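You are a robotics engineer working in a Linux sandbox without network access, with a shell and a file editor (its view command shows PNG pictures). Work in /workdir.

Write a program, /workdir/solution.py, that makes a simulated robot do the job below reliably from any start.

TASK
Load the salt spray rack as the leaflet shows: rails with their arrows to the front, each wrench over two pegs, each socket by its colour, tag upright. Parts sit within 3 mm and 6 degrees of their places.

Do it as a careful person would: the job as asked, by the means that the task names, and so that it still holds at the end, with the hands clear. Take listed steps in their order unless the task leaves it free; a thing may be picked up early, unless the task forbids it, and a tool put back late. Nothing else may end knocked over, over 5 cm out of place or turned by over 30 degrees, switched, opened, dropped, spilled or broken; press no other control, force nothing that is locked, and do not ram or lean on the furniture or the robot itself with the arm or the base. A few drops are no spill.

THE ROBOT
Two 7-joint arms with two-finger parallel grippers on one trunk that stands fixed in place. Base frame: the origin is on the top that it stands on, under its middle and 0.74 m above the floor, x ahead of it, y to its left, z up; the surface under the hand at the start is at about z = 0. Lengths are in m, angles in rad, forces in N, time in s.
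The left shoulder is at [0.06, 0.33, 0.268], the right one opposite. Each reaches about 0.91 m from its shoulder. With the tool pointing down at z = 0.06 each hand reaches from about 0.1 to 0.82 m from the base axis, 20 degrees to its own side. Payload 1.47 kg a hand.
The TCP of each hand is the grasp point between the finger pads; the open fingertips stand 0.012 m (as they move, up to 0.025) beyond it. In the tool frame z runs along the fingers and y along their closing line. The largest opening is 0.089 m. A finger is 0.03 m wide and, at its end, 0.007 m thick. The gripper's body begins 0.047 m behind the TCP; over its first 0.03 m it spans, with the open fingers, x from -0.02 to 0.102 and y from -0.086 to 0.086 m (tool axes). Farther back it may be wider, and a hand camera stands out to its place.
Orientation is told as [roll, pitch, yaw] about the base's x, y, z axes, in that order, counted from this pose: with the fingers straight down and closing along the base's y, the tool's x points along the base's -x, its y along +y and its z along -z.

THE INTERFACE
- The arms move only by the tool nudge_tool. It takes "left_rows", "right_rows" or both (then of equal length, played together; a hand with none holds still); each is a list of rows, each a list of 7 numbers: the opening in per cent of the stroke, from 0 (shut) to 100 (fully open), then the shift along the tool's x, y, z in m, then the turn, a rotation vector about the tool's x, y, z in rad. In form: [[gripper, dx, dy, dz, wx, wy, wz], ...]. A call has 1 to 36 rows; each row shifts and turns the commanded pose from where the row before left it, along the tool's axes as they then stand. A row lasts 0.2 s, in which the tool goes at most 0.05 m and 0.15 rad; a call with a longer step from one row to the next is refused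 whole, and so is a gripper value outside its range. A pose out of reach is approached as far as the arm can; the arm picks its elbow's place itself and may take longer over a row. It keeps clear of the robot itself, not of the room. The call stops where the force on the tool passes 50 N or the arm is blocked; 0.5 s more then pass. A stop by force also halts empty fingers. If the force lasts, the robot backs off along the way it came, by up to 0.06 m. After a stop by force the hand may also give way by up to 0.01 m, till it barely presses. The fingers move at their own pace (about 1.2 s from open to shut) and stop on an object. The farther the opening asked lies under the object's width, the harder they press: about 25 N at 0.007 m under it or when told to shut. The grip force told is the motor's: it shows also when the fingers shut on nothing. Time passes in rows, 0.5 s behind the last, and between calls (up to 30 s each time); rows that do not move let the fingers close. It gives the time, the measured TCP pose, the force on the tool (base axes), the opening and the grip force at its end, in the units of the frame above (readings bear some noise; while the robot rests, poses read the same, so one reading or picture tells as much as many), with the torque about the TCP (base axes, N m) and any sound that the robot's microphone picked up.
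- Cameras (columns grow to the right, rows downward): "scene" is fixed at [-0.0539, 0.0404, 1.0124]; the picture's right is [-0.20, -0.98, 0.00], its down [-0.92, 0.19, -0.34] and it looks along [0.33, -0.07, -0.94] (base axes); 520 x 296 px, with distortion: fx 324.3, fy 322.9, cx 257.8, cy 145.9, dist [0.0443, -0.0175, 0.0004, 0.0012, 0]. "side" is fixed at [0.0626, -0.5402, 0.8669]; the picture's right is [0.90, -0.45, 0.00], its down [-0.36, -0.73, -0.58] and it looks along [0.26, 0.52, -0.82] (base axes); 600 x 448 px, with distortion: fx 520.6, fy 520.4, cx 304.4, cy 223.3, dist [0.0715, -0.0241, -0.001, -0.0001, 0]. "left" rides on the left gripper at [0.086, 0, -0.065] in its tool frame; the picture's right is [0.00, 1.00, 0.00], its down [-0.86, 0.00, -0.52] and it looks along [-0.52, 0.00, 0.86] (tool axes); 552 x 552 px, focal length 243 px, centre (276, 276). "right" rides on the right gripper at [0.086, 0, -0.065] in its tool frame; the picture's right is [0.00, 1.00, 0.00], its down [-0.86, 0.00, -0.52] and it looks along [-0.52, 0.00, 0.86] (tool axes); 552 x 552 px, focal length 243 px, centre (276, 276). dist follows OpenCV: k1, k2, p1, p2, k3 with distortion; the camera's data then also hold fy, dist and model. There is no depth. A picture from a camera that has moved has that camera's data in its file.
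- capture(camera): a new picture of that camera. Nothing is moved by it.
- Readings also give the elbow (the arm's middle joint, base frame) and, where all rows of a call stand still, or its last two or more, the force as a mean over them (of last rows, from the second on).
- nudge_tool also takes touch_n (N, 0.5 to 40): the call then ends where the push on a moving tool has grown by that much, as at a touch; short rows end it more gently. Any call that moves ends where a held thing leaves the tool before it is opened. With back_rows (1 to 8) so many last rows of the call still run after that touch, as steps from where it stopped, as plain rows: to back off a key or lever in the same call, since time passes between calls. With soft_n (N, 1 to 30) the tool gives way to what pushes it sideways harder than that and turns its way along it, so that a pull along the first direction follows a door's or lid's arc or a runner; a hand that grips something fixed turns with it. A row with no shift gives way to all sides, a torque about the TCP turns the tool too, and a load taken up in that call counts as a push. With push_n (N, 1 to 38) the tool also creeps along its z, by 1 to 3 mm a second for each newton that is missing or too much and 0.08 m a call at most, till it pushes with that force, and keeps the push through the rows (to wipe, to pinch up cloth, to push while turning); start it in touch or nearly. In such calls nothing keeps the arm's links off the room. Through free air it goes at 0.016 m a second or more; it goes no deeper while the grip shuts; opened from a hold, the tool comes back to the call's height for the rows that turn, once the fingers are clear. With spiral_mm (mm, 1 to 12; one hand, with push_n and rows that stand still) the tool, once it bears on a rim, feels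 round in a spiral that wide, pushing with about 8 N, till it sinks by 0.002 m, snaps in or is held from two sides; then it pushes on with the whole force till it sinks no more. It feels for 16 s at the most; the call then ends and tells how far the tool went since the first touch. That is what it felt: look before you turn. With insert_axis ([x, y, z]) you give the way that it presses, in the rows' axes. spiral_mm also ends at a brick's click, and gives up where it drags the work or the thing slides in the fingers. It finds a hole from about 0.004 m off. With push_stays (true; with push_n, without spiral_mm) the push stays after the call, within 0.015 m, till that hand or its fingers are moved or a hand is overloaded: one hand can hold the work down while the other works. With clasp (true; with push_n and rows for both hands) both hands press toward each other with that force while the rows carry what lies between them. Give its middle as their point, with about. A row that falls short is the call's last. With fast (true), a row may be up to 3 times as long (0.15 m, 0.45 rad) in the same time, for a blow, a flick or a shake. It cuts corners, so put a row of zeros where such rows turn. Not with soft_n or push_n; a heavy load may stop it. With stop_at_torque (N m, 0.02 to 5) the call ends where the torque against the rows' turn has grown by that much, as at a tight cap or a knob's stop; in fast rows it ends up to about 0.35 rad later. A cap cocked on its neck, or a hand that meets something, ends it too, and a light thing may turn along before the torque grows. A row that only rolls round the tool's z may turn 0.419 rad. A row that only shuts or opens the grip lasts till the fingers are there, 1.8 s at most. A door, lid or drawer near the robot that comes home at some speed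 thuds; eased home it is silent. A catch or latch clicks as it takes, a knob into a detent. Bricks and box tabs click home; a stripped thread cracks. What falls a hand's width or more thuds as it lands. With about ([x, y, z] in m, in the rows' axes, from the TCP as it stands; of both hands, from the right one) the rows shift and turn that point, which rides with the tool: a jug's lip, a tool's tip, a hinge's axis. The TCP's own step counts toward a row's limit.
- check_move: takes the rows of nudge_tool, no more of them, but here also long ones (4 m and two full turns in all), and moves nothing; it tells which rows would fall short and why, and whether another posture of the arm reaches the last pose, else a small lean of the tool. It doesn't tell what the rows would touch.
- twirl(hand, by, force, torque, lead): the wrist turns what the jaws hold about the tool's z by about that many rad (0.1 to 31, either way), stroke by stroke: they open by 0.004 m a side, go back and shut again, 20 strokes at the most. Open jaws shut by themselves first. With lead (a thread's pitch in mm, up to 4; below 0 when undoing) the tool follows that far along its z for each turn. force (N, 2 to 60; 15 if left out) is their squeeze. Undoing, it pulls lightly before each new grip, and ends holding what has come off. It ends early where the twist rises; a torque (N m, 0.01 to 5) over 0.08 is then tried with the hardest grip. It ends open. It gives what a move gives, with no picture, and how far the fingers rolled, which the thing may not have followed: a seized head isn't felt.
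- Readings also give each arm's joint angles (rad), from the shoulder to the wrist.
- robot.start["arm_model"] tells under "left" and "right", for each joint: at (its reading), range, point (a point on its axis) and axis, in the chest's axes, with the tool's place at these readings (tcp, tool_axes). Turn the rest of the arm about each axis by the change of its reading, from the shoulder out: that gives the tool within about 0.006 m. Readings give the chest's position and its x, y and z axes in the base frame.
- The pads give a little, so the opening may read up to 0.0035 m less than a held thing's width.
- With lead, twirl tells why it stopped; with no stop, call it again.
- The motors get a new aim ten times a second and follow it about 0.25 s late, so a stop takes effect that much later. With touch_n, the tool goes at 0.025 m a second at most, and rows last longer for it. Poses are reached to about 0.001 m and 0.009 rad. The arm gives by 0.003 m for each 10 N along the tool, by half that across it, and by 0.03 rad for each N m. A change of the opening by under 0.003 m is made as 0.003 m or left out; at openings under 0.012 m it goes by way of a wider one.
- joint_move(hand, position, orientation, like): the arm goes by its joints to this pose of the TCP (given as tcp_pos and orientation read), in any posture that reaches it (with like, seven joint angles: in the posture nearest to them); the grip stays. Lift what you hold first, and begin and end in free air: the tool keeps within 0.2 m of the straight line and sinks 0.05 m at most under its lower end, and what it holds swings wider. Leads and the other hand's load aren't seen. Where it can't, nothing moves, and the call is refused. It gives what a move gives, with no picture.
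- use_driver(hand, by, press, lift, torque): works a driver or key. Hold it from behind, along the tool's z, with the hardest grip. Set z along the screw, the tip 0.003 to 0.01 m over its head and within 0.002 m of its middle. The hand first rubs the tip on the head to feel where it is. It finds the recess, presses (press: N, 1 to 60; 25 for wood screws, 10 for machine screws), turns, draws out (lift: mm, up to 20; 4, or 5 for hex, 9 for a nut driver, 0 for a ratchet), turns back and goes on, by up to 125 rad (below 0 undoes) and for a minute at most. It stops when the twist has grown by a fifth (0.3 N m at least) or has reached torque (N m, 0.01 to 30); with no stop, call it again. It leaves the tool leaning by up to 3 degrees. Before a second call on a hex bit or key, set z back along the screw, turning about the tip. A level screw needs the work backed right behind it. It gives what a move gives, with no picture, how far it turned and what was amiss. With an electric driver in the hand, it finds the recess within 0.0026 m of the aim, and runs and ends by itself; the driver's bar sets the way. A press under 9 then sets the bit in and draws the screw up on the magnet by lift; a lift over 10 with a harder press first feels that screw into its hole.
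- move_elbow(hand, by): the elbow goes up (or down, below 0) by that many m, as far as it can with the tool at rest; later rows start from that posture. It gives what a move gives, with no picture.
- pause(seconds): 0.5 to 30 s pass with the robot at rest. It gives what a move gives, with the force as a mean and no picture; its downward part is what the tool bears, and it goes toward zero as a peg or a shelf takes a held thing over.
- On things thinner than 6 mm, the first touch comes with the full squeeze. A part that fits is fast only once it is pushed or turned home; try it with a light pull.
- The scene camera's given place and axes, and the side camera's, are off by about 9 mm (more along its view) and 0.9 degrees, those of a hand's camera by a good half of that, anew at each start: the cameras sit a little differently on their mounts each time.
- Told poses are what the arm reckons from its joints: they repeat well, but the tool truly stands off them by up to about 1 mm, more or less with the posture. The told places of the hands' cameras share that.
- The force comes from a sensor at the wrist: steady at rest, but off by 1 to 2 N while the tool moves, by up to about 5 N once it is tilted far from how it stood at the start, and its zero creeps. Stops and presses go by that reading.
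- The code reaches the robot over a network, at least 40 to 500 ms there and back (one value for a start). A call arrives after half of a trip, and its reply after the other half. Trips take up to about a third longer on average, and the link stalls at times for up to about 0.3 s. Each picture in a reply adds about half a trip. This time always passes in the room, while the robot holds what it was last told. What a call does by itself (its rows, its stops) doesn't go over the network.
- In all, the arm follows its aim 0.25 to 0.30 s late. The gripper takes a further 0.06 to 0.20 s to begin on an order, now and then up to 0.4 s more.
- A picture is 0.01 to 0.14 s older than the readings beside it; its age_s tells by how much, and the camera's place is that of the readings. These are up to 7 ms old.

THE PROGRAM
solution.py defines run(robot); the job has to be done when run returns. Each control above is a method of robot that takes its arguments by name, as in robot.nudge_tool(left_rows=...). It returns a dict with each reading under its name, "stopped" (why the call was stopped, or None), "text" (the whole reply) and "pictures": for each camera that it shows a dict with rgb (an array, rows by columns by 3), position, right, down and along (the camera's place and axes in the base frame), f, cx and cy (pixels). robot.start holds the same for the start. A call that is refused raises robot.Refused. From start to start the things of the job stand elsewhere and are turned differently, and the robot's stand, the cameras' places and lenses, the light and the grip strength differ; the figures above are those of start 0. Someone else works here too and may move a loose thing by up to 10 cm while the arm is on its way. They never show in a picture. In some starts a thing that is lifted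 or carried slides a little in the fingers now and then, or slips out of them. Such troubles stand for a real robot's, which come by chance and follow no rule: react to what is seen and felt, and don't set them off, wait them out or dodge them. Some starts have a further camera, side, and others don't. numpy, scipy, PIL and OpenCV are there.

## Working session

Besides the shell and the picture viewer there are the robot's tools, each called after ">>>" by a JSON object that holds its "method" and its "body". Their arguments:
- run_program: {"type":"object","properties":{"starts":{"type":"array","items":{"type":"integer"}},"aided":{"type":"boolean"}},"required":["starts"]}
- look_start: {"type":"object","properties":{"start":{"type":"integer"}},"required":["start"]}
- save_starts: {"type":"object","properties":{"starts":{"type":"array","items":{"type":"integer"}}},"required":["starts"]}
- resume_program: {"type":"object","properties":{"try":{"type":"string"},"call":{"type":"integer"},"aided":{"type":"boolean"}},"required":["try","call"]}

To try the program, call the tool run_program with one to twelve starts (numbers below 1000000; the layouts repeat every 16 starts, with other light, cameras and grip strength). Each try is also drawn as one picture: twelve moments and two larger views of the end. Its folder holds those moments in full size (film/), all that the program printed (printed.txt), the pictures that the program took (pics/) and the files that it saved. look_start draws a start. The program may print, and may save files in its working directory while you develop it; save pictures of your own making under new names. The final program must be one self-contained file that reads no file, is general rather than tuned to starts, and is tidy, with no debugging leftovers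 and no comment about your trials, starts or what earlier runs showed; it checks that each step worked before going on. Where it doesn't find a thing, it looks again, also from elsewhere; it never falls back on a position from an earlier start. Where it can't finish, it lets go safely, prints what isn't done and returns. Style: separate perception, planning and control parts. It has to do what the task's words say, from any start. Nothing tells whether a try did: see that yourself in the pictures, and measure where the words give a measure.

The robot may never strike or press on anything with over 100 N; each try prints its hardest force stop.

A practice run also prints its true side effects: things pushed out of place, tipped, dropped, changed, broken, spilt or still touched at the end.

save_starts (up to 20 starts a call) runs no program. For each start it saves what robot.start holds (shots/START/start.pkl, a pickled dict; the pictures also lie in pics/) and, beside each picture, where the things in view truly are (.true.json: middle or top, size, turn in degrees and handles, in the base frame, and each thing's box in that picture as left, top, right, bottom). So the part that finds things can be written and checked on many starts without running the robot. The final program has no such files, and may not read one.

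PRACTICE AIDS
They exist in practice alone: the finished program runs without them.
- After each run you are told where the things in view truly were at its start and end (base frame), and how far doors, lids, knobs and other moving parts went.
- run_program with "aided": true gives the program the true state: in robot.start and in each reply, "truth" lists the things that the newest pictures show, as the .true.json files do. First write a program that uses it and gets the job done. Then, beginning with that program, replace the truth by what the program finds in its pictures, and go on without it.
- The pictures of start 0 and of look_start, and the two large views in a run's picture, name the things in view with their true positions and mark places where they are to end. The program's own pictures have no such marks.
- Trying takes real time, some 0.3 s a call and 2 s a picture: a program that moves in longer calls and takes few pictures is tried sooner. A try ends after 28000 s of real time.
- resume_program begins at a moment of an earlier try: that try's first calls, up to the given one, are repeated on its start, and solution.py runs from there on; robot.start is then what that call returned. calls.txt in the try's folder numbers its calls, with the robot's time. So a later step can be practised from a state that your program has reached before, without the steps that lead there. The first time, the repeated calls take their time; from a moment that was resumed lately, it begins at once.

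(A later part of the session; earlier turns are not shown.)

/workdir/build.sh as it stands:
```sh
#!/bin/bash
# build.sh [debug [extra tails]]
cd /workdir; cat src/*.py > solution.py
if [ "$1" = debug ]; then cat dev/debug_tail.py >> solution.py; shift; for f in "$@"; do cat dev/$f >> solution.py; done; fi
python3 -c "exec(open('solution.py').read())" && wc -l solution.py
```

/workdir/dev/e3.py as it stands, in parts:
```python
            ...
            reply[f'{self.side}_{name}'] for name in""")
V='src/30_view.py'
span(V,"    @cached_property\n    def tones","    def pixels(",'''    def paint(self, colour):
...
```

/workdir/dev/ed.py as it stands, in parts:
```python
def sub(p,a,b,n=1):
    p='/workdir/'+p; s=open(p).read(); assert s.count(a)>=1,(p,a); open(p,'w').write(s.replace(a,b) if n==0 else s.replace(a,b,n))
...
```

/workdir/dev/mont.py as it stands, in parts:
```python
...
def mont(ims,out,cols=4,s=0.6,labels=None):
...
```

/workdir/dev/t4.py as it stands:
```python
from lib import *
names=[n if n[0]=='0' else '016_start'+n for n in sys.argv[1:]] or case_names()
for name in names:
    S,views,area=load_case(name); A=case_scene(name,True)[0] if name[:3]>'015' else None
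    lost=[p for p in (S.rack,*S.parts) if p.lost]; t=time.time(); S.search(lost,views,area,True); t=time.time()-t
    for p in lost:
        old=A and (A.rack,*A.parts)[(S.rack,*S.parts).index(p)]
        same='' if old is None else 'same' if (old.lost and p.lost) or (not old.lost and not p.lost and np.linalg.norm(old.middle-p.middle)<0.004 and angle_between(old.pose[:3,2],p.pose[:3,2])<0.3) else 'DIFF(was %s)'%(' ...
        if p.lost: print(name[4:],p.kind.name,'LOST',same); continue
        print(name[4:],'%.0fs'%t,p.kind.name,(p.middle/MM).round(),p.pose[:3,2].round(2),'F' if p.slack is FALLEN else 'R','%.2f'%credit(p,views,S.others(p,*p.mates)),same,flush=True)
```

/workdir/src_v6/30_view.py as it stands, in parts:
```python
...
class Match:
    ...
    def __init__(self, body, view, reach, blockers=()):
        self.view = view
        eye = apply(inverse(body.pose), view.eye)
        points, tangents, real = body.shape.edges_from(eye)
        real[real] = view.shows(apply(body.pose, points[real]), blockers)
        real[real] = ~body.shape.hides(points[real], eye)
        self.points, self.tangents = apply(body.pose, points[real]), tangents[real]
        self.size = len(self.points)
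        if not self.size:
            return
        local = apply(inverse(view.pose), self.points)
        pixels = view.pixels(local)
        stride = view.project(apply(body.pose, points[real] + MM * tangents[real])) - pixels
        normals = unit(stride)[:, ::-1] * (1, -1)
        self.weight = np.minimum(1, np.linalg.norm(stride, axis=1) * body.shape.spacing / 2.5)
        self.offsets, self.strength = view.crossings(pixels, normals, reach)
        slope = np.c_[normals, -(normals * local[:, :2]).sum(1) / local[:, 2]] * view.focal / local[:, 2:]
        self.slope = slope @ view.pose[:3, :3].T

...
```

```bash
cd /workdir; python3 - <<'EOF'
import sys; sys.path.insert(0,'dev')
from ed import *
sub('src/30_view.py','''        self.view = view
''','')
EOF
grep -n "\.view\b" dev/*.py src/*.py | head; ./build.sh; grep -nE "print\(|open\(|pickle|start[0-9]|TODO|debug" solution.py; cd dev; OMP_NUM_THREADS=1 python3 t4.py 022_start92_255 022_start92_404; cat pl.py | head -20
```

```text
2028 solution.py
2014:                print(f'Trying again: {trouble}.')
2025:        print(f'Stopped: {trouble}.')
2028:    print('Not done: ' + ', '.join(step.name for step in steps) if steps else 'The rack is loaded.')
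start92_255 10s tag [401. 334.  28.] [-0.01  0.    1.  ] R 0.64 DIFF(was [402. 339.  32.])
start92_404 8s tag [348. 114.  37.] [-0.03  0.    1.  ] R 0.67 same
from lib import *
def scene_of(i):
    S=Scene()
    for th,p in zip([S.rack,S.tag_holder]+S.furniture+S.parts,pickle.load(open('/workdir/dev/scene%d.pkl'%i,'rb'))): th.pose=p; th.lost=False
    return S
if __name__=='__main__':
  for i in map(int,sys.argv[1:]):
    S=scene_of(i); R=[Reach('left'),Reach('right')]; now=[tool_pose((.3,.52,.33),np.pi/2),tool_pose((.32,-.52,.36),-np.pi/2)]; act=1; out=[]; t=time.time()
    while left:=S.steps_left():
        step=left[0]; hands=[(R[k],now[k],1.0*(k!=act)) for k in (0,1)]
        ms=[(m,P) for p in S.of_kind(step.kind) if p not in S.rack.mates for P in [Planner(S,p)] if (m:=P.plan(S.goal(step),hands))]
        if not ms: out.append('NO PLAN '+step.name); break
        m,P=min(ms,key=lambda e:e[0].cost); act=R.index(m.reach)
        r1=P.route(m.reach,now[act],raised(m.pick,HOVER),m.grasp.gap); r2=P.route(m.reach,raised(m.pick,HOVER),raised(m.place,HOVER),m.grasp.width,inverse(m.grasp.tool))
        mr=min(room(P.cloud,x,hand_boxes(m.grasp.gap)) for x in r1+r2); st=max(m.reach.strain(x) for x in r1+r2)
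        out.append('%s%s %s c%.1f l%.0f g%.0f r%.0f/%.0f tw%.1f/%.1f h%.2f/%.2f %.0f %.1f'%(step.name[:2]+step.name.split()[-1][0],'' if m.final else ' RELAY','LR'[act],m.cost,angle_between(m.pick[:3,2],-Z)/DEG,(m.grasp.gap-m.grasp.width)/MM,
           *[room(P.cloud,x,hand_boxes(m.grasp.gap))/MM for x in (m.pick,m.place)],m.reach.posture(m.pick)[1],m.reach.posture(m.place)[1],max(x[2,3] for x in r1[2:]),max(x[2,3] for x in r2),mr/MM,st)) 
        if not(m.cost>3 or mr<0.02 or st>2.5 or angle_between(m.pick[:3,2],-Z)>.1 or not m.final): out.pop()
        now[act]=raised(m.place,HOVER); m.part.mates=[]; m.part.pose=m.goal
    print(i,'%.0fs'%(time.time()-t),'\n    '.join(out),flush=True)
```

>>> {"method": "run_program", "body": {"starts": [109,110,111,112,113,114]}}

```text
start 109: the program ran to its end; ended at 723 s after 314 calls; force stops 0; side effects: none; picture: runs/025_start109/film.png
truly, at the start (base frame, m): rack base middle [0.363, -0.152, 0.017], turned 91.0 degrees; peg rail middle [0.401, 0.021, 0.018], turned -91.0 degrees; peg rail middle [0.417, 0.094, 0.018], turned -79.0 degrees; silver ring wrench middle [0.253, -0.433, 0.017], turned 8.0 degrees; silver test socket middle [0.198, 0.094, 0.019], turned -72.0 degrees; black ring wrench middle [0.241, -0.354, 0.017], turned 8.0 degrees; black test socket middle [0.281, 0.042, 0.019], turned -52.0 degrees; gold ring wrench middle [0.258, -0.473, 0.017], turned 8.0 degrees; gold test socket middle [0.198, -0.064, 0.019], turned -62.0 degrees; blue ring wrench middle [0.247, -0.394, 0.017], turned 8.0 degrees; blue test socket middle [0.215, 0.035, 0.019], turned -84.0 degrees; collector tube middle [0.035, 0.195, 0.038], turned -128.0 degrees; fog funnel middle [0.27, 0.237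, 0.023], turned -139.0 degrees; batch tag middle [0.426, 0.208, 0.029], turned -71.0 degrees; stem thermometer middle [0.287, -0.6, 0.069], turned -90.0 degrees; leaflet middle [0.607, -0.135, 0.133], turned -88.0 degrees
truly, at the end (base frame, m): rack base middle [0.363, -0.152, 0.017], turned 91.0 degrees; peg rail middle [0.4, -0.226, 0.032], turned 75.0 degrees; peg rail middle [0.397, -0.076, 0.032], turned 107.0 degrees; silver ring wrench middle [0.451, -0.15, 0.041], turned 91.0 degrees; silver test socket middle [0.28, -0.266, 0.033], turned -89.0 degrees; black ring wrench middle [0.416, -0.15, 0.04], turned 91.0 degrees; black test socket middle [0.279, -0.217, 0.033], turned -29.0 degrees; gold ring wrench middle [0.381, -0.151, 0.04], turned 91.0 degrees; gold test socket middle [0.278, -0.169, 0.033], turned -23.0 degrees; blue ring wrench middle [0.346, -0.151, 0.04], turned 92.0 degrees; blue test socket middle [0.277, -0.122, 0.033], turned -96.0 degrees; collector tube middle [0.282, -0.056, 0.052], turned -127.0 degrees; fog funnel middle [0.282, -0.055, 0.096], turned -139.0 degrees; batch tag middle [0.345, -0.265, 0.037], turned -89.0 degrees; stem thermometer middle [0.287, -0.6, 0.069], turned -90.0 degrees; air pipe middle [0.345, -0.6, 0.077], turned -90.0 degrees
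The rack is loaded.

start 110: the program ran to its end; ended at 914 s after 421 calls; force stops 0; side effects: none; picture: runs/025_start110/film.png
truly, at the start (base frame, m): rack base middle [0.301, -0.006, 0.017], turned -92.0 degrees; peg rail middle [0.438, 0.199, 0.018], turned -90.0 degrees; peg rail middle [0.4, 0.24, 0.018], turned -90.0 degrees; silver ring wrench middle [0.283, -0.288, 0.017], turned -6.0 degrees; silver test socket middle [0.12, 0.158, 0.019], turned -163.0 degrees; black ring wrench middle [0.292, -0.209, 0.017], turned -6.0 degrees; black test socket middle [0.274, 0.171, 0.019], turned -134.0 degrees; gold ring wrench middle [0.279, -0.328, 0.017], turned -6.0 degrees; gold test socket middle [0.224, 0.18, 0.019], turned -102.0 degrees; blue ring wrench middle [0.288, -0.249, 0.017], turned -6.0 degrees; blue test socket middle [0.229, 0.249, 0.019], turned -60.0 degrees; collector tube middle [0.581, 0.258, 0.038], turned 48.0 degrees; fog funnel middle [0.281, 0.433, 0.023], turned 88.0 degrees; batch tag middle [0.39, 0.325, 0.029], turned -92.0 degrees; leaflet middle [0.543, -0.058, 0.133], turned -91.0 degrees; wrench rest middle [0.286, -0.268, 0.007], turned -96.0 degrees
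truly, at the end (base frame, m): rack base middle [0.301, -0.006, 0.017], turned -92.0 degrees; peg rail middle [0.263, -0.08, 0.032], turned -76.0 degrees; peg rail middle [0.268, 0.07, 0.032], turned -108.0 degrees; silver ring wrench middle [0.213, -0.004, 0.041], turned -92.0 degrees; silver test socket middle [0.39, 0.102, 0.033], turned -147.0 degrees; black ring wrench middle [0.248, -0.005, 0.04], turned -92.0 degrees; black test socket middle [0.389, 0.054, 0.033], turned -152.0 degrees; gold ring wrench middle [0.284, -0.006, 0.04], turned -92.0 degrees; gold test socket middle [0.387, 0.006, 0.033], turned -85.0 degrees; blue ring wrench middle [0.318, -0.007, 0.04], turned -92.0 degrees; blue test socket middle [0.385, -0.042, 0.033], turned -92.0 degrees; collector tube middle [0.376, -0.107, 0.052], turned 46.0 degrees; fog funnel middle [0.376, -0.108, 0.096], turned 86.0 degrees; batch tag middle [0.325, 0.106, 0.037], turned -92.0 degrees; stem thermometer middle [0.287, -0.45, 0.069], turned -90.0 degrees; air pipe middle [0.345, -0.45, 0.077], turned -90.0 degrees
Trying again: the fingers did not close on the black wrench.
Trying again: the part has slipped out of the left hand.
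The rack is loaded.

start 111: the program ran to its end; ended at 835 s after 329 calls; force stops 0; side effects: none; picture: runs/025_start111/film.png
truly, at the start (base frame, m): rack base middle [0.36, 0.037, 0.017], turned 90.0 degrees; peg rail middle [0.401, 0.212, 0.018], turned -91.0 degrees; peg rail middle [0.402, 0.296, 0.018], turned -76.0 degrees; silver ring wrench middle [0.33, -0.228, 0.017], turned 6.0 degrees; silver test socket middle [0.224, 0.277, 0.019], turned -79.0 degrees; black ring wrench middle [0.321, -0.149, 0.017], turned 6.0 degrees; black test socket middle [0.284, 0.217, 0.019], turned -71.0 degrees; gold ring wrench middle [0.334, -0.268, 0.017], turned 6.0 degrees; gold test socket middle [0.226, 0.22, 0.019], turned -141.0 degrees; blue ring wrench middle [0.325, -0.188, 0.017], turned 6.0 degrees; blue test socket middle [0.291, 0.271, 0.019], turned -97.0 degrees; collector tube middle [0.441, 0.46, 0.038], turned 67.0 degrees; fog funnel middle [0.089, 0.095, 0.023], turned 162.0 degrees; batch tag middle [0.41, 0.382, 0.029], turned -101.0 degrees; wrench rest middle [0.327, -0.208, 0.007], turned -84.0 degrees; immersion heater middle [0.403, -0.4, 0.08], turned -90.0 degrees
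truly, at the end (base frame, m): rack base middle [0.36, 0.037, 0.017], turned 90.0 degrees; peg rail middle [0.395, -0.038, 0.032], turned 74.0 degrees; peg rail middle [0.396, 0.112, 0.032], turned 106.0 degrees; silver ring wrench middle [0.447, 0.038, 0.041], turned 90.0 degrees; silver test socket middle [0.276, -0.074, 0.033], turned -99.0 degrees; black ring wrench middle [0.412, 0.038, 0.04], turned 90.0 degrees; black test socket middle [0.275, -0.027, 0.033], turned -86.0 degrees; gold ring wrench middle [0.378, 0.036, 0.04], turned 90.0 degrees; gold test socket middle [0.275, 0.021, 0.033], turned -149.0 degrees; blue ring wrench middle [0.344, 0.037, 0.04], turned 90.0 degrees; blue test socket middle [0.275, 0.068, 0.033], turned -150.0 degrees; collector tube middle [0.282, 0.135, 0.052], turned 102.0 degrees; fog funnel middle [0.283, 0.134, 0.096], turned 177.0 degrees; batch tag middle [0.34, -0.075, 0.037], turned -91.0 degrees; stem thermometer middle [0.287, -0.4, 0.069], turned -90.0 degrees; air pipe middle [0.345, -0.4, 0.077], turned -90.0 degrees
Trying again: the blue socket is no longer where it was.
The rack is loaded.

start 112: the program ran to its end; ended at 759 s after 338 calls; force stops 0; side effects: none; picture: runs/025_start112/film.png
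truly, at the start (base frame, m): rack base middle [0.229, -0.024, 0.017], turned -179.0 degrees; peg rail middle [0.336, 0.132, 0.018], turned -92.0 degrees; peg rail middle [0.341, 0.196, 0.018], turned -104.0 degrees; silver ring wrench middle [0.339, -0.339, 0.017], turned -2.0 degrees; silver test socket middle [0.055, 0.114, 0.019], turned -63.0 degrees; black ring wrench middle [0.342, -0.259, 0.017], turned -2.0 degrees; black test socket middle [0.227, 0.13, 0.019], turned -79.0 degrees; gold ring wrench middle [0.337, -0.379, 0.017], turned -2.0 degrees; gold test socket middle [0.148, 0.152, 0.019], turned -110.0 degrees; blue ring wrench middle [0.341, -0.299, 0.017], turned -2.0 degrees; blue test socket middle [0.197, 0.223, 0.019], turned -86.0 degrees; collector tube middle [-0.008, 0.149, 0.038], turned 13.0 degrees; fog funnel middle [0.176, 0.334, 0.023], turned -152.0 degrees; batch tag middle [0.4, 0.287, 0.029], turned -77.0 degrees; leaflet middle [0.557, -0.006, 0.133], turned -88.0 degrees; tag holder middle [0.4, 0.287, 0.009], turned -77.0 degrees
truly, at the end (base frame, m): rack base middle [0.229, -0.024, 0.017], turned -179.0 degrees; peg rail middle [0.154, 0.011, 0.032], turned -163.0 degrees; peg rail middle [0.304, 0.012, 0.032], turned 165.0 degrees; silver ring wrench middle [0.229, 0.064, 0.041], turned -180.0 degrees; silver test socket middle [0.342, -0.109, 0.033], turned -51.0 degrees; black ring wrench middle [0.23, 0.029, 0.04], turned -180.0 degrees; black test socket middle [0.294, -0.109, 0.033], turned -59.0 degrees; gold ring wrench middle [0.23, -0.006, 0.04], turned -180.0 degrees; gold test socket middle [0.245, -0.109, 0.033], turned -126.0 degrees; blue ring wrench middle [0.231, -0.041, 0.04], turned -180.0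 degrees; blue test socket middle [0.198, -0.109, 0.033], turned -67.0 degrees; collector tube middle [0.132, -0.102, 0.052], turned 70.0 degrees; fog funnel middle [0.133, -0.102, 0.096], turned -171.0 degrees; batch tag middle [0.343, -0.043, 0.037], turned 1.0 degrees; stem thermometer middle [0.237, -0.5, 0.069], turned -90.0 degrees; immersion heater middle [0.353, -0.5, 0.08], turned -90.0 degrees
Trying again: the rail is no longer where it was.
The rack is loaded.

start 113: the program ran to its end; ended at 708 s after 324 calls; force stops 0; side effects: none; picture: runs/025_start113/film.png
truly, at the start (base frame, m): rack base middle [0.297, -0.105, 0.017], turned 10.0 degrees; peg rail middle [0.453, 0.068, 0.018], turned -95.0 degrees; peg rail middle [0.454, 0.151, 0.018], turned -97.0 degrees; silver ring wrench middle [0.271, -0.384, 0.017], turned 21.0 degrees; silver test socket middle [0.175, 0.1, 0.019], turned -81.0 degrees; black ring wrench middle [0.242, -0.309, 0.017], turned 21.0 degrees; black test socket middle [0.334, 0.088, 0.019], turned -98.0 degrees; gold ring wrench middle [0.286, -0.421, 0.017], turned 21.0 degrees; gold test socket middle [0.245, 0.078, 0.019], turned 45.0 degrees; blue ring wrench middle [0.257, -0.347, 0.017], turned 21.0 degrees; blue test socket middle [0.248, 0.134, 0.019], turned -65.0 degrees; collector tube middle [0.393, 0.311, 0.038], turned 99.0 degrees; fog funnel middle [0.215, 0.278, 0.023], turned -31.0 degrees; batch tag middle [0.463, 0.23, 0.029], turned -87.0 degrees; stem thermometer middle [0.337, -0.55, 0.069], turned -90.0 degrees; air pipe middle [0.395, -0.55, 0.077], turned -90.0 degrees
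truly, at the end (base frame, m): rack base middle [0.297, -0.105, 0.017], turned 10.0 degrees; peg rail middle [0.229, -0.153, 0.032], turned -7.0 degrees; peg rail middle [0.377, -0.127, 0.032], turned 26.0 degrees; silver ring wrench middle [0.312, -0.191, 0.041], turned 10.0 degrees; silver test socket middle [0.172, -0.041, 0.033], turned -55.0 degrees; black ring wrench middle [0.306, -0.158, 0.04], turned 10.0 degrees; black test socket middle [0.219, -0.032, 0.033], turned -104.0 degrees; gold ring wrench middle [0.3, -0.123, 0.04], turned 10.0 degrees; gold test socket middle [0.267, -0.024, 0.033], turned 5.0 degrees; blue ring wrench middle [0.295, -0.088, 0.04], turned 10.0 degrees; blue test socket middle [0.314, -0.015, 0.033], turned -49.0 degrees; collector tube middle [0.38, -0.011, 0.052], turned 94.0 degrees; fog funnel middle [0.379, -0.012, 0.096], turned -36.0 degrees; batch tag middle [0.182, -0.105, 0.037], turned -170.0 degrees; stem thermometer middle [0.337, -0.55, 0.069], turned -90.0 degrees; air pipe middle [0.395, -0.55, 0.077], turned -90.0 degrees
Trying again: the silver socket is no longer where it was.
The rack is loaded.

start 114: the program ran to its end; ended at 634 s after 311 calls; force stops 0; side effects: none; picture: runs/025_start114/film.png
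truly, at the start (base frame, m): rack base middle [0.315, 0.02, 0.017], turned -2.0 degrees; peg rail middle [0.469, 0.186, 0.018], turned -87.0 degrees; peg rail middle [0.452, 0.253, 0.018], turned -93.0 degrees; silver ring wrench middle [0.471, -0.28, 0.017], turned 18.0 degrees; silver test socket middle [0.296, 0.296, 0.019], turned -89.0 degrees; black ring wrench middle [0.446, -0.204, 0.017], turned 18.0 degrees; black test socket middle [0.34, 0.185, 0.019], turned -107.0 degrees; gold ring wrench middle [0.483, -0.318, 0.017], turned 18.0 degrees; gold test socket middle [0.279, 0.191, 0.019], turned -119.0 degrees; blue ring wrench middle [0.459, -0.242, 0.017], turned 18.0 degrees; blue test socket middle [0.344, 0.242, 0.019], turned -104.0 degrees; collector tube middle [0.523, 0.433, 0.038], turned -21.0 degrees; fog funnel middle [0.207, 0.279, 0.023], turned -21.0 degrees; batch tag middle [0.433, 0.341, 0.029], turned -79.0 degrees; wrench rest middle [0.465, -0.261, 0.007], turned -72.0 degrees; funnel holder middle [0.36, 0.315, 0.012], turned -90.0 degrees
truly, at the end (base frame, m): rack base middle [0.315, 0.02, 0.017], turned -2.0 degrees; peg rail middle [0.239, -0.013, 0.032], turned -18.0 degrees; peg rail middle [0.389, -0.019, 0.032], turned 14.0 degrees; silver ring wrench middle [0.313, -0.068, 0.041], turned -2.0 degrees; silver test socket middle [0.206, 0.108, 0.033], turned -123.0 degrees; black ring wrench middle [0.314, -0.033, 0.04], turned -2.0 degrees; black test socket middle [0.255, 0.108, 0.033], turned -118.0 degrees; gold ring wrench middle [0.314, 0.002, 0.04], turned -2.0 degrees; gold test socket middle [0.303, 0.105, 0.033], turned -117.0 degrees; blue ring wrench middle [0.316, 0.037, 0.04], turned -2.0 degrees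; blue test socket middle [0.351, 0.104, 0.033], turned -129.0 degrees; collector tube middle [0.416, 0.094, 0.052], turned -53.0 degrees; fog funnel middle [0.417, 0.094, 0.096], turned -23.0 degrees; batch tag middle [0.202, 0.044, 0.037], turned -2.0 degrees; stem thermometer middle [0.337, -0.45, 0.069], turned -90.0 degrees; air pipe middle [0.395, -0.45, 0.077], turned -90.0 degrees
The rack is loaded.
```

```bash
cd /workdir; ls runs/025_start110 runs/025_start110/film | head -30; cat runs/025_start110/printed.txt; sed -n 1,8p runs/025_start110/calls.txt | cut -c1-200; wc -l runs/025_start110/calls.txt
```

```text
runs/025_start110:
calls.txt
film
film.png
pics
printed.txt
solution.py

runs/025_start110/film:
00_0s.png
01_26s.png
02_99s.png
03_126s.png
04_161s.png
05_201s.png
06_286s.png
07_365s.png
08_455s.png
09_567s.png
10_797s.png
11_914s.png
Trying again: the fingers did not close on the black wrench.
Trying again: the part has slipped out of the left hand.
The rack is loaded.
1 1.5 s nudge_tool
2 2.7 s nudge_tool
3 5.9 s joint_move
4 7.2 s joint_move
5 9.9 s nudge_tool
6 10.0 s capture
7 13.2 s nudge_tool
8 13.3 s capture
421 runs/025_start110/calls.txt
```

View /workdir/runs/025_start110/film.png

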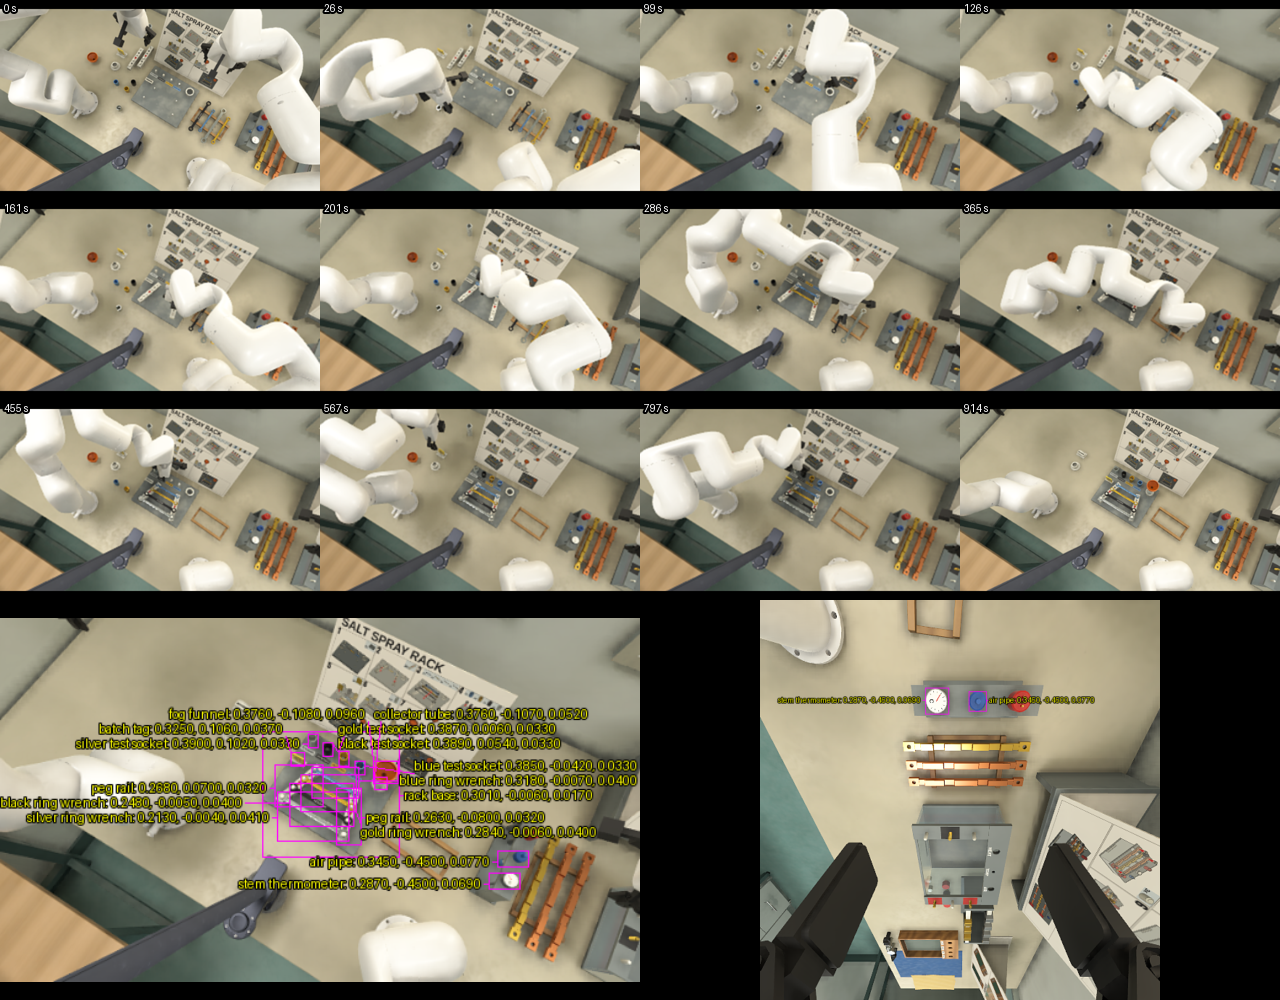

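```bash
cd /workdir; ls runs/025_start110/pics/*.png | sed 's/.*\///' | tr '\n' ' '; echo; grep capture runs/025_start110/calls.txt | awk '{printf "%s@%d ",$1,$2}'; cat dev/mont.py
```

```text
000_left.png 000_right.png 000_scene.png 000_side.png 007_left.png 010_left.png 012_left.png 015_left.png 017_left.png 020_left.png 023_left.png 025_left.png 028_left.png 032_right.png 035_right.png 037_right.png 040_right.png 042_right.png 049_right.png 051_right.png 056_right.png 061_right.png 064_right.png 070_right.png 074_right.png 076_right.png 081_right.png 086_right.png 088_right.png 094_right.png 098_right.png 100_right.png 105_right.png 109_right.png 112_right.png 117_right.png 121_right.png 123_right.png 127_right.png 132_right.png 134_right.png 140_right.png 145_left.png 147_left.png 155_left.png 158_left.png 160_left.png 166_left.png 168_left.png 173_left.png 177_left.png 179_left.png 185_left.png 188_left.png 190_left.png 195_left.png 199_left.png 201_left.png 207_left.png 210_left.png 212_left.png 216_left.png 221_left.png 223_left.png 228_left.png 232_left.png 234_left.png 238_left.png 242_left.png 244_left.png 250_left.png 253_left.png 255_left.png 259_left.png 264_left.png 266_left.png 271_left.png 274_left.png 276_left.png 281_left.png 285_left.png 287_left.png 292_left.png 296_left.png 298_left.png 302_left.png 310_left.png 312_left.png 315_left.png 317_left.png 319_left.png 323_left.png 325_left.png 329_left.png 333_left.png 334_left.png 336_left.png 342_left.png 347_left.png 349_left.png 353_left.png 358_left.png 359_left.png 361_left.png 366_left.png 368_left.png 370_left.png 374_left.png 376_left.png 380_left.png 384_left.png 385_left.png 387_left.png 392_left.png 396_left.png 398_left.png 402_left.png 406_left.png 407_left.png 409_left.png 414_left.png 417_left.png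 419_left.png 422_left.png 424_left.png 428_left.png 432_left.png 434_left.png 441_left.png 444_left.png 446_left.png 450_left.png 454_left.png 456_left.png 462_left.png 464_left.png 466_left.png 468_left.png 
6@10 8@13 10@16 12@20 14@23 16@26 18@32 20@36 22@41 25@49 27@53 29@57 31@62 33@66 38@105 40@110 44@116 48@122 50@126 55@135 58@143 60@148 64@154 68@160 70@165 75@174 78@179 80@183 84@188 88@196 90@200 95@209 98@215 100@220 104@226 108@233 110@238 115@247 119@263 121@267 128@281 130@286 132@291 137@319 139@323 143@329 147@336 149@341 154@350 157@356 159@360 163@366 167@373 169@378 174@387 177@393 179@397 183@403 187@409 189@413 194@424 197@428 199@432 203@438 207@444 209@448 214@459 217@464 219@468 223@474 227@480 229@485 234@495 237@500 239@504 243@510 247@516 249@520 254@531 257@536 259@540 263@546 271@557 273@562 275@567 277@582 279@587 282@613 284@621 288@627 292@634 293@635 295@639 300@647 305@656 307@660 311@666 315@676 316@676 318@681 323@690 325@695 327@702 330@715 332@724 336@730 340@740 341@740 343@745 348@753 351@761 353@764 357@770 361@778 362@778 364@782 369@792 371@797 373@803 376@815 378@818 382@824 386@833 388@837 394@849 397@857 399@861 403@867 407@876 409@881 414@891 416@896 418@900 420@905 import pickle,numpy as np,cv2,sys
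def mont(ims,out,cols=4,s=0.6,labels=None):
    o=[]
    for i,im in enumerate(ims):
        im=cv2.resize(np.ascontiguousarray(im),None,fx=s,fy=s,interpolation=cv2.INTER_AREA if s<1 else cv2.INTER_CUBIC)
        cv2.putText(im,str(labels[i] if labels is not None else i),(4,16),0,0.55,(255,0,0),2); o.append(im)
    H=max(i.shape[0] for i in o);W=max(i.shape[1] for i in o)
    o=[cv2.copyMakeBorder(i,0,H-i.shape[0],0,W-i.shape[1],0) for i in o]
    while len(o)%cols:o.append(o[0]*0)
    cv2.imwrite(out,np.vstack([np.hstack(o[i:i+cols]) for i in range(0,len(o),cols)])[...,::-1])
```

```bash
cd /workdir; cat > dev/pv.py <<'EOF'
"""pv.py run cols scale n... : montage of a run's own pictures"""
import sys,glob,cv2; sys.path.insert(0,'/workdir/dev')
from mont import mont
d,cols,s,*ns=sys.argv[1:]
fs=[glob.glob('/workdir/runs/%s/pics/%03d_*.png'%(d,int(n)))[0] for n in ns]
mont([cv2.imread(f)[60:440,86:466,::-1] for f in fs],'/workdir/v/a.png',int(cols),float(s),ns)
EOF
python3 dev/pv.py 025_start110 6 0.8 145 147 155 158 160 166 298 302 310 319 325 329 334 336 342 349 353 359 361 366 376 380 385 392 398 402 407 409 414 419
```

```text
(no output)
```

View /workdir/v/a.png

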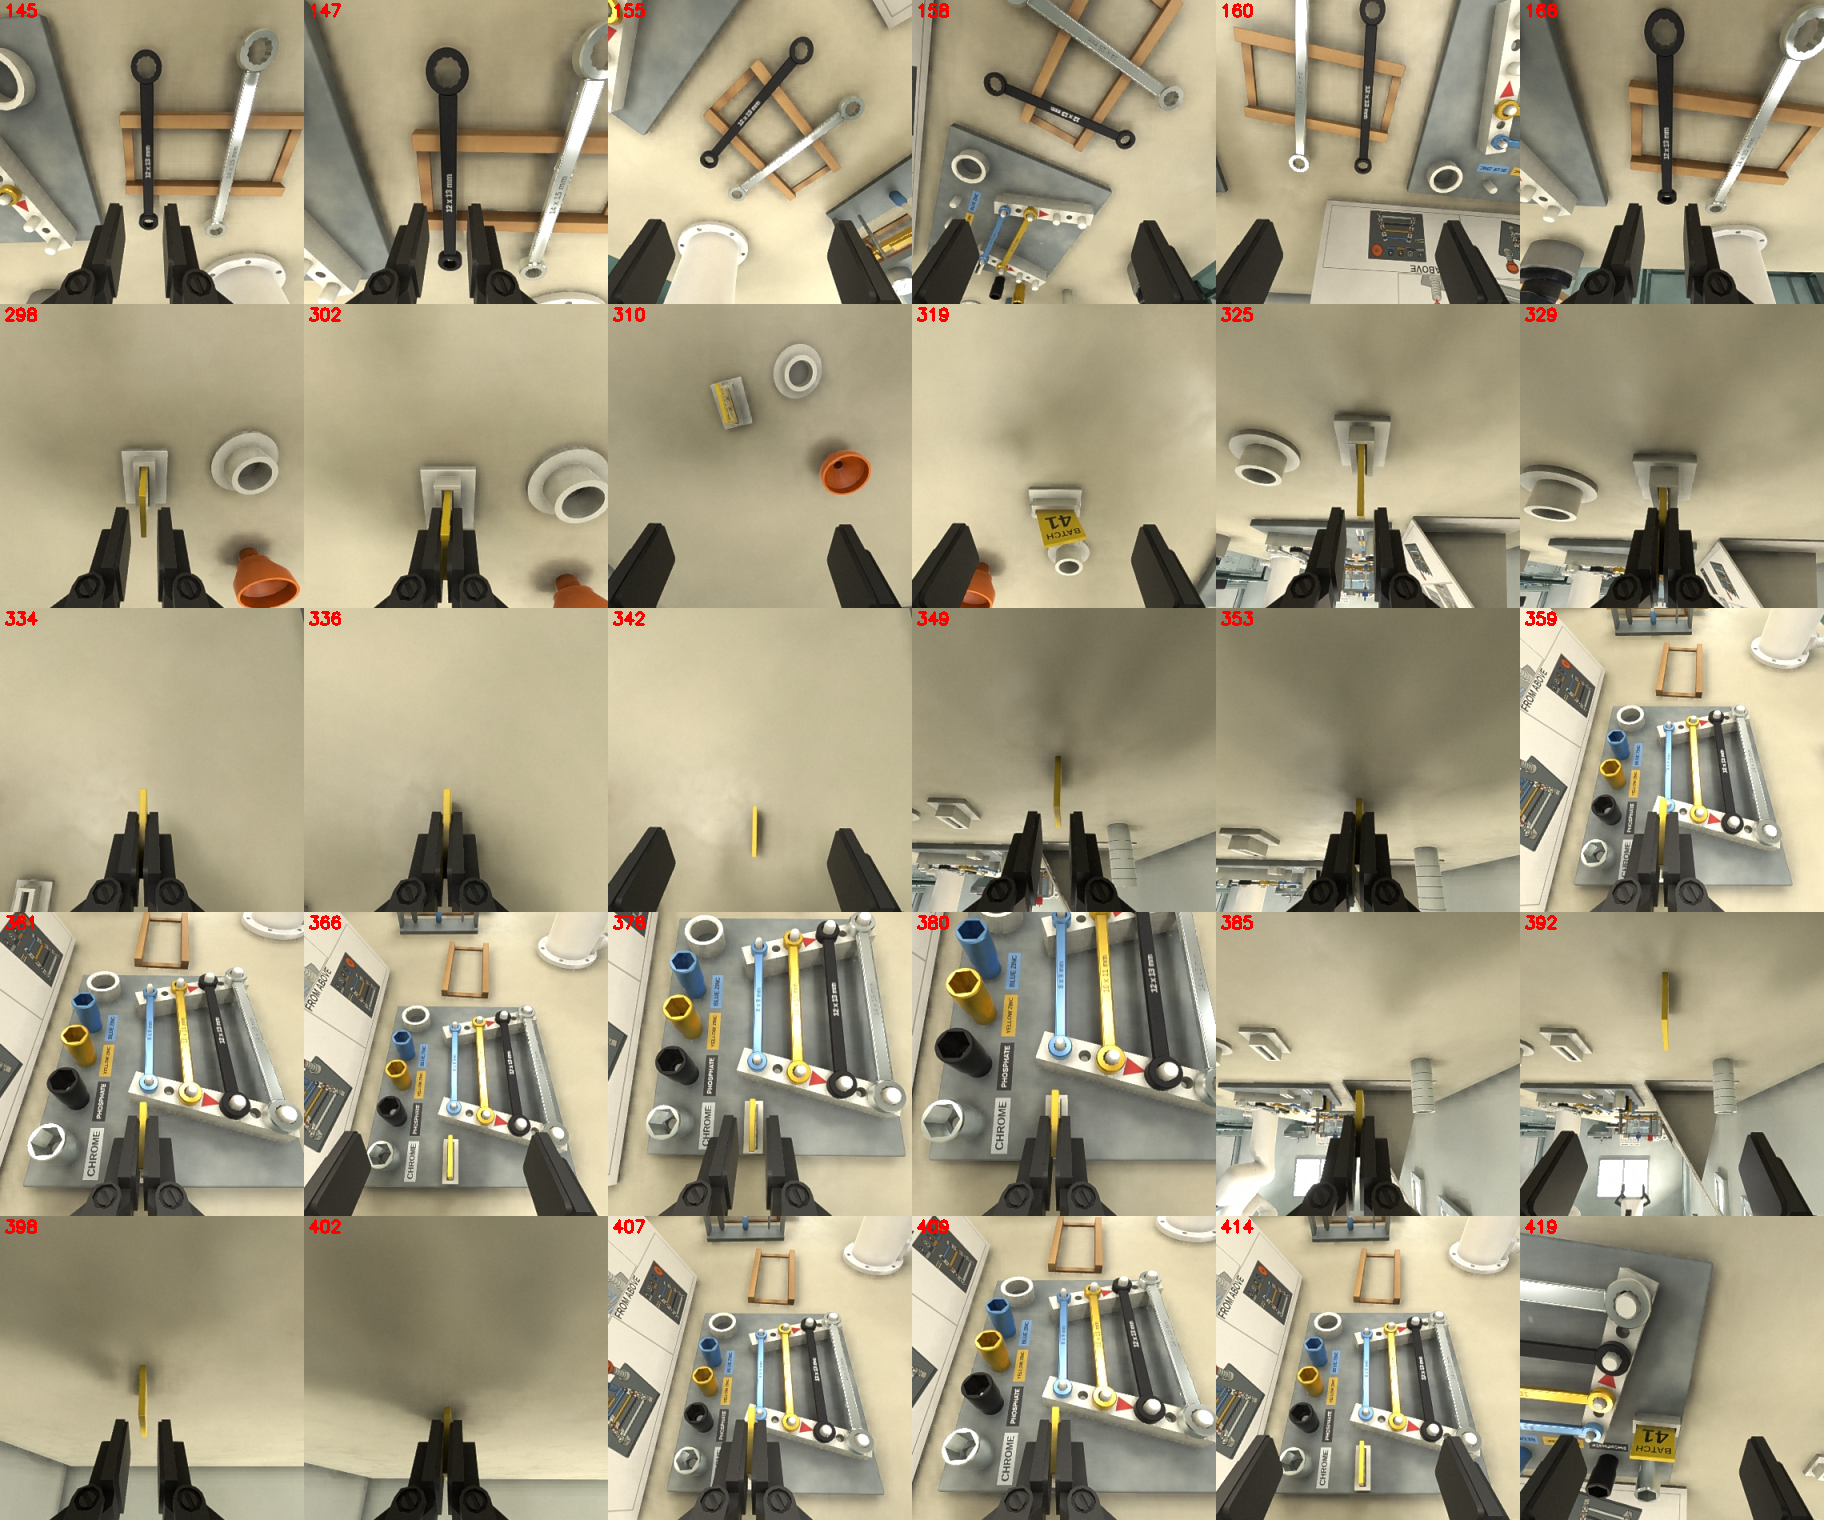

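```bash
cd /workdir; cp solution.py clean_025.py; ./build.sh debug
```

```text
2100 solution.py
```

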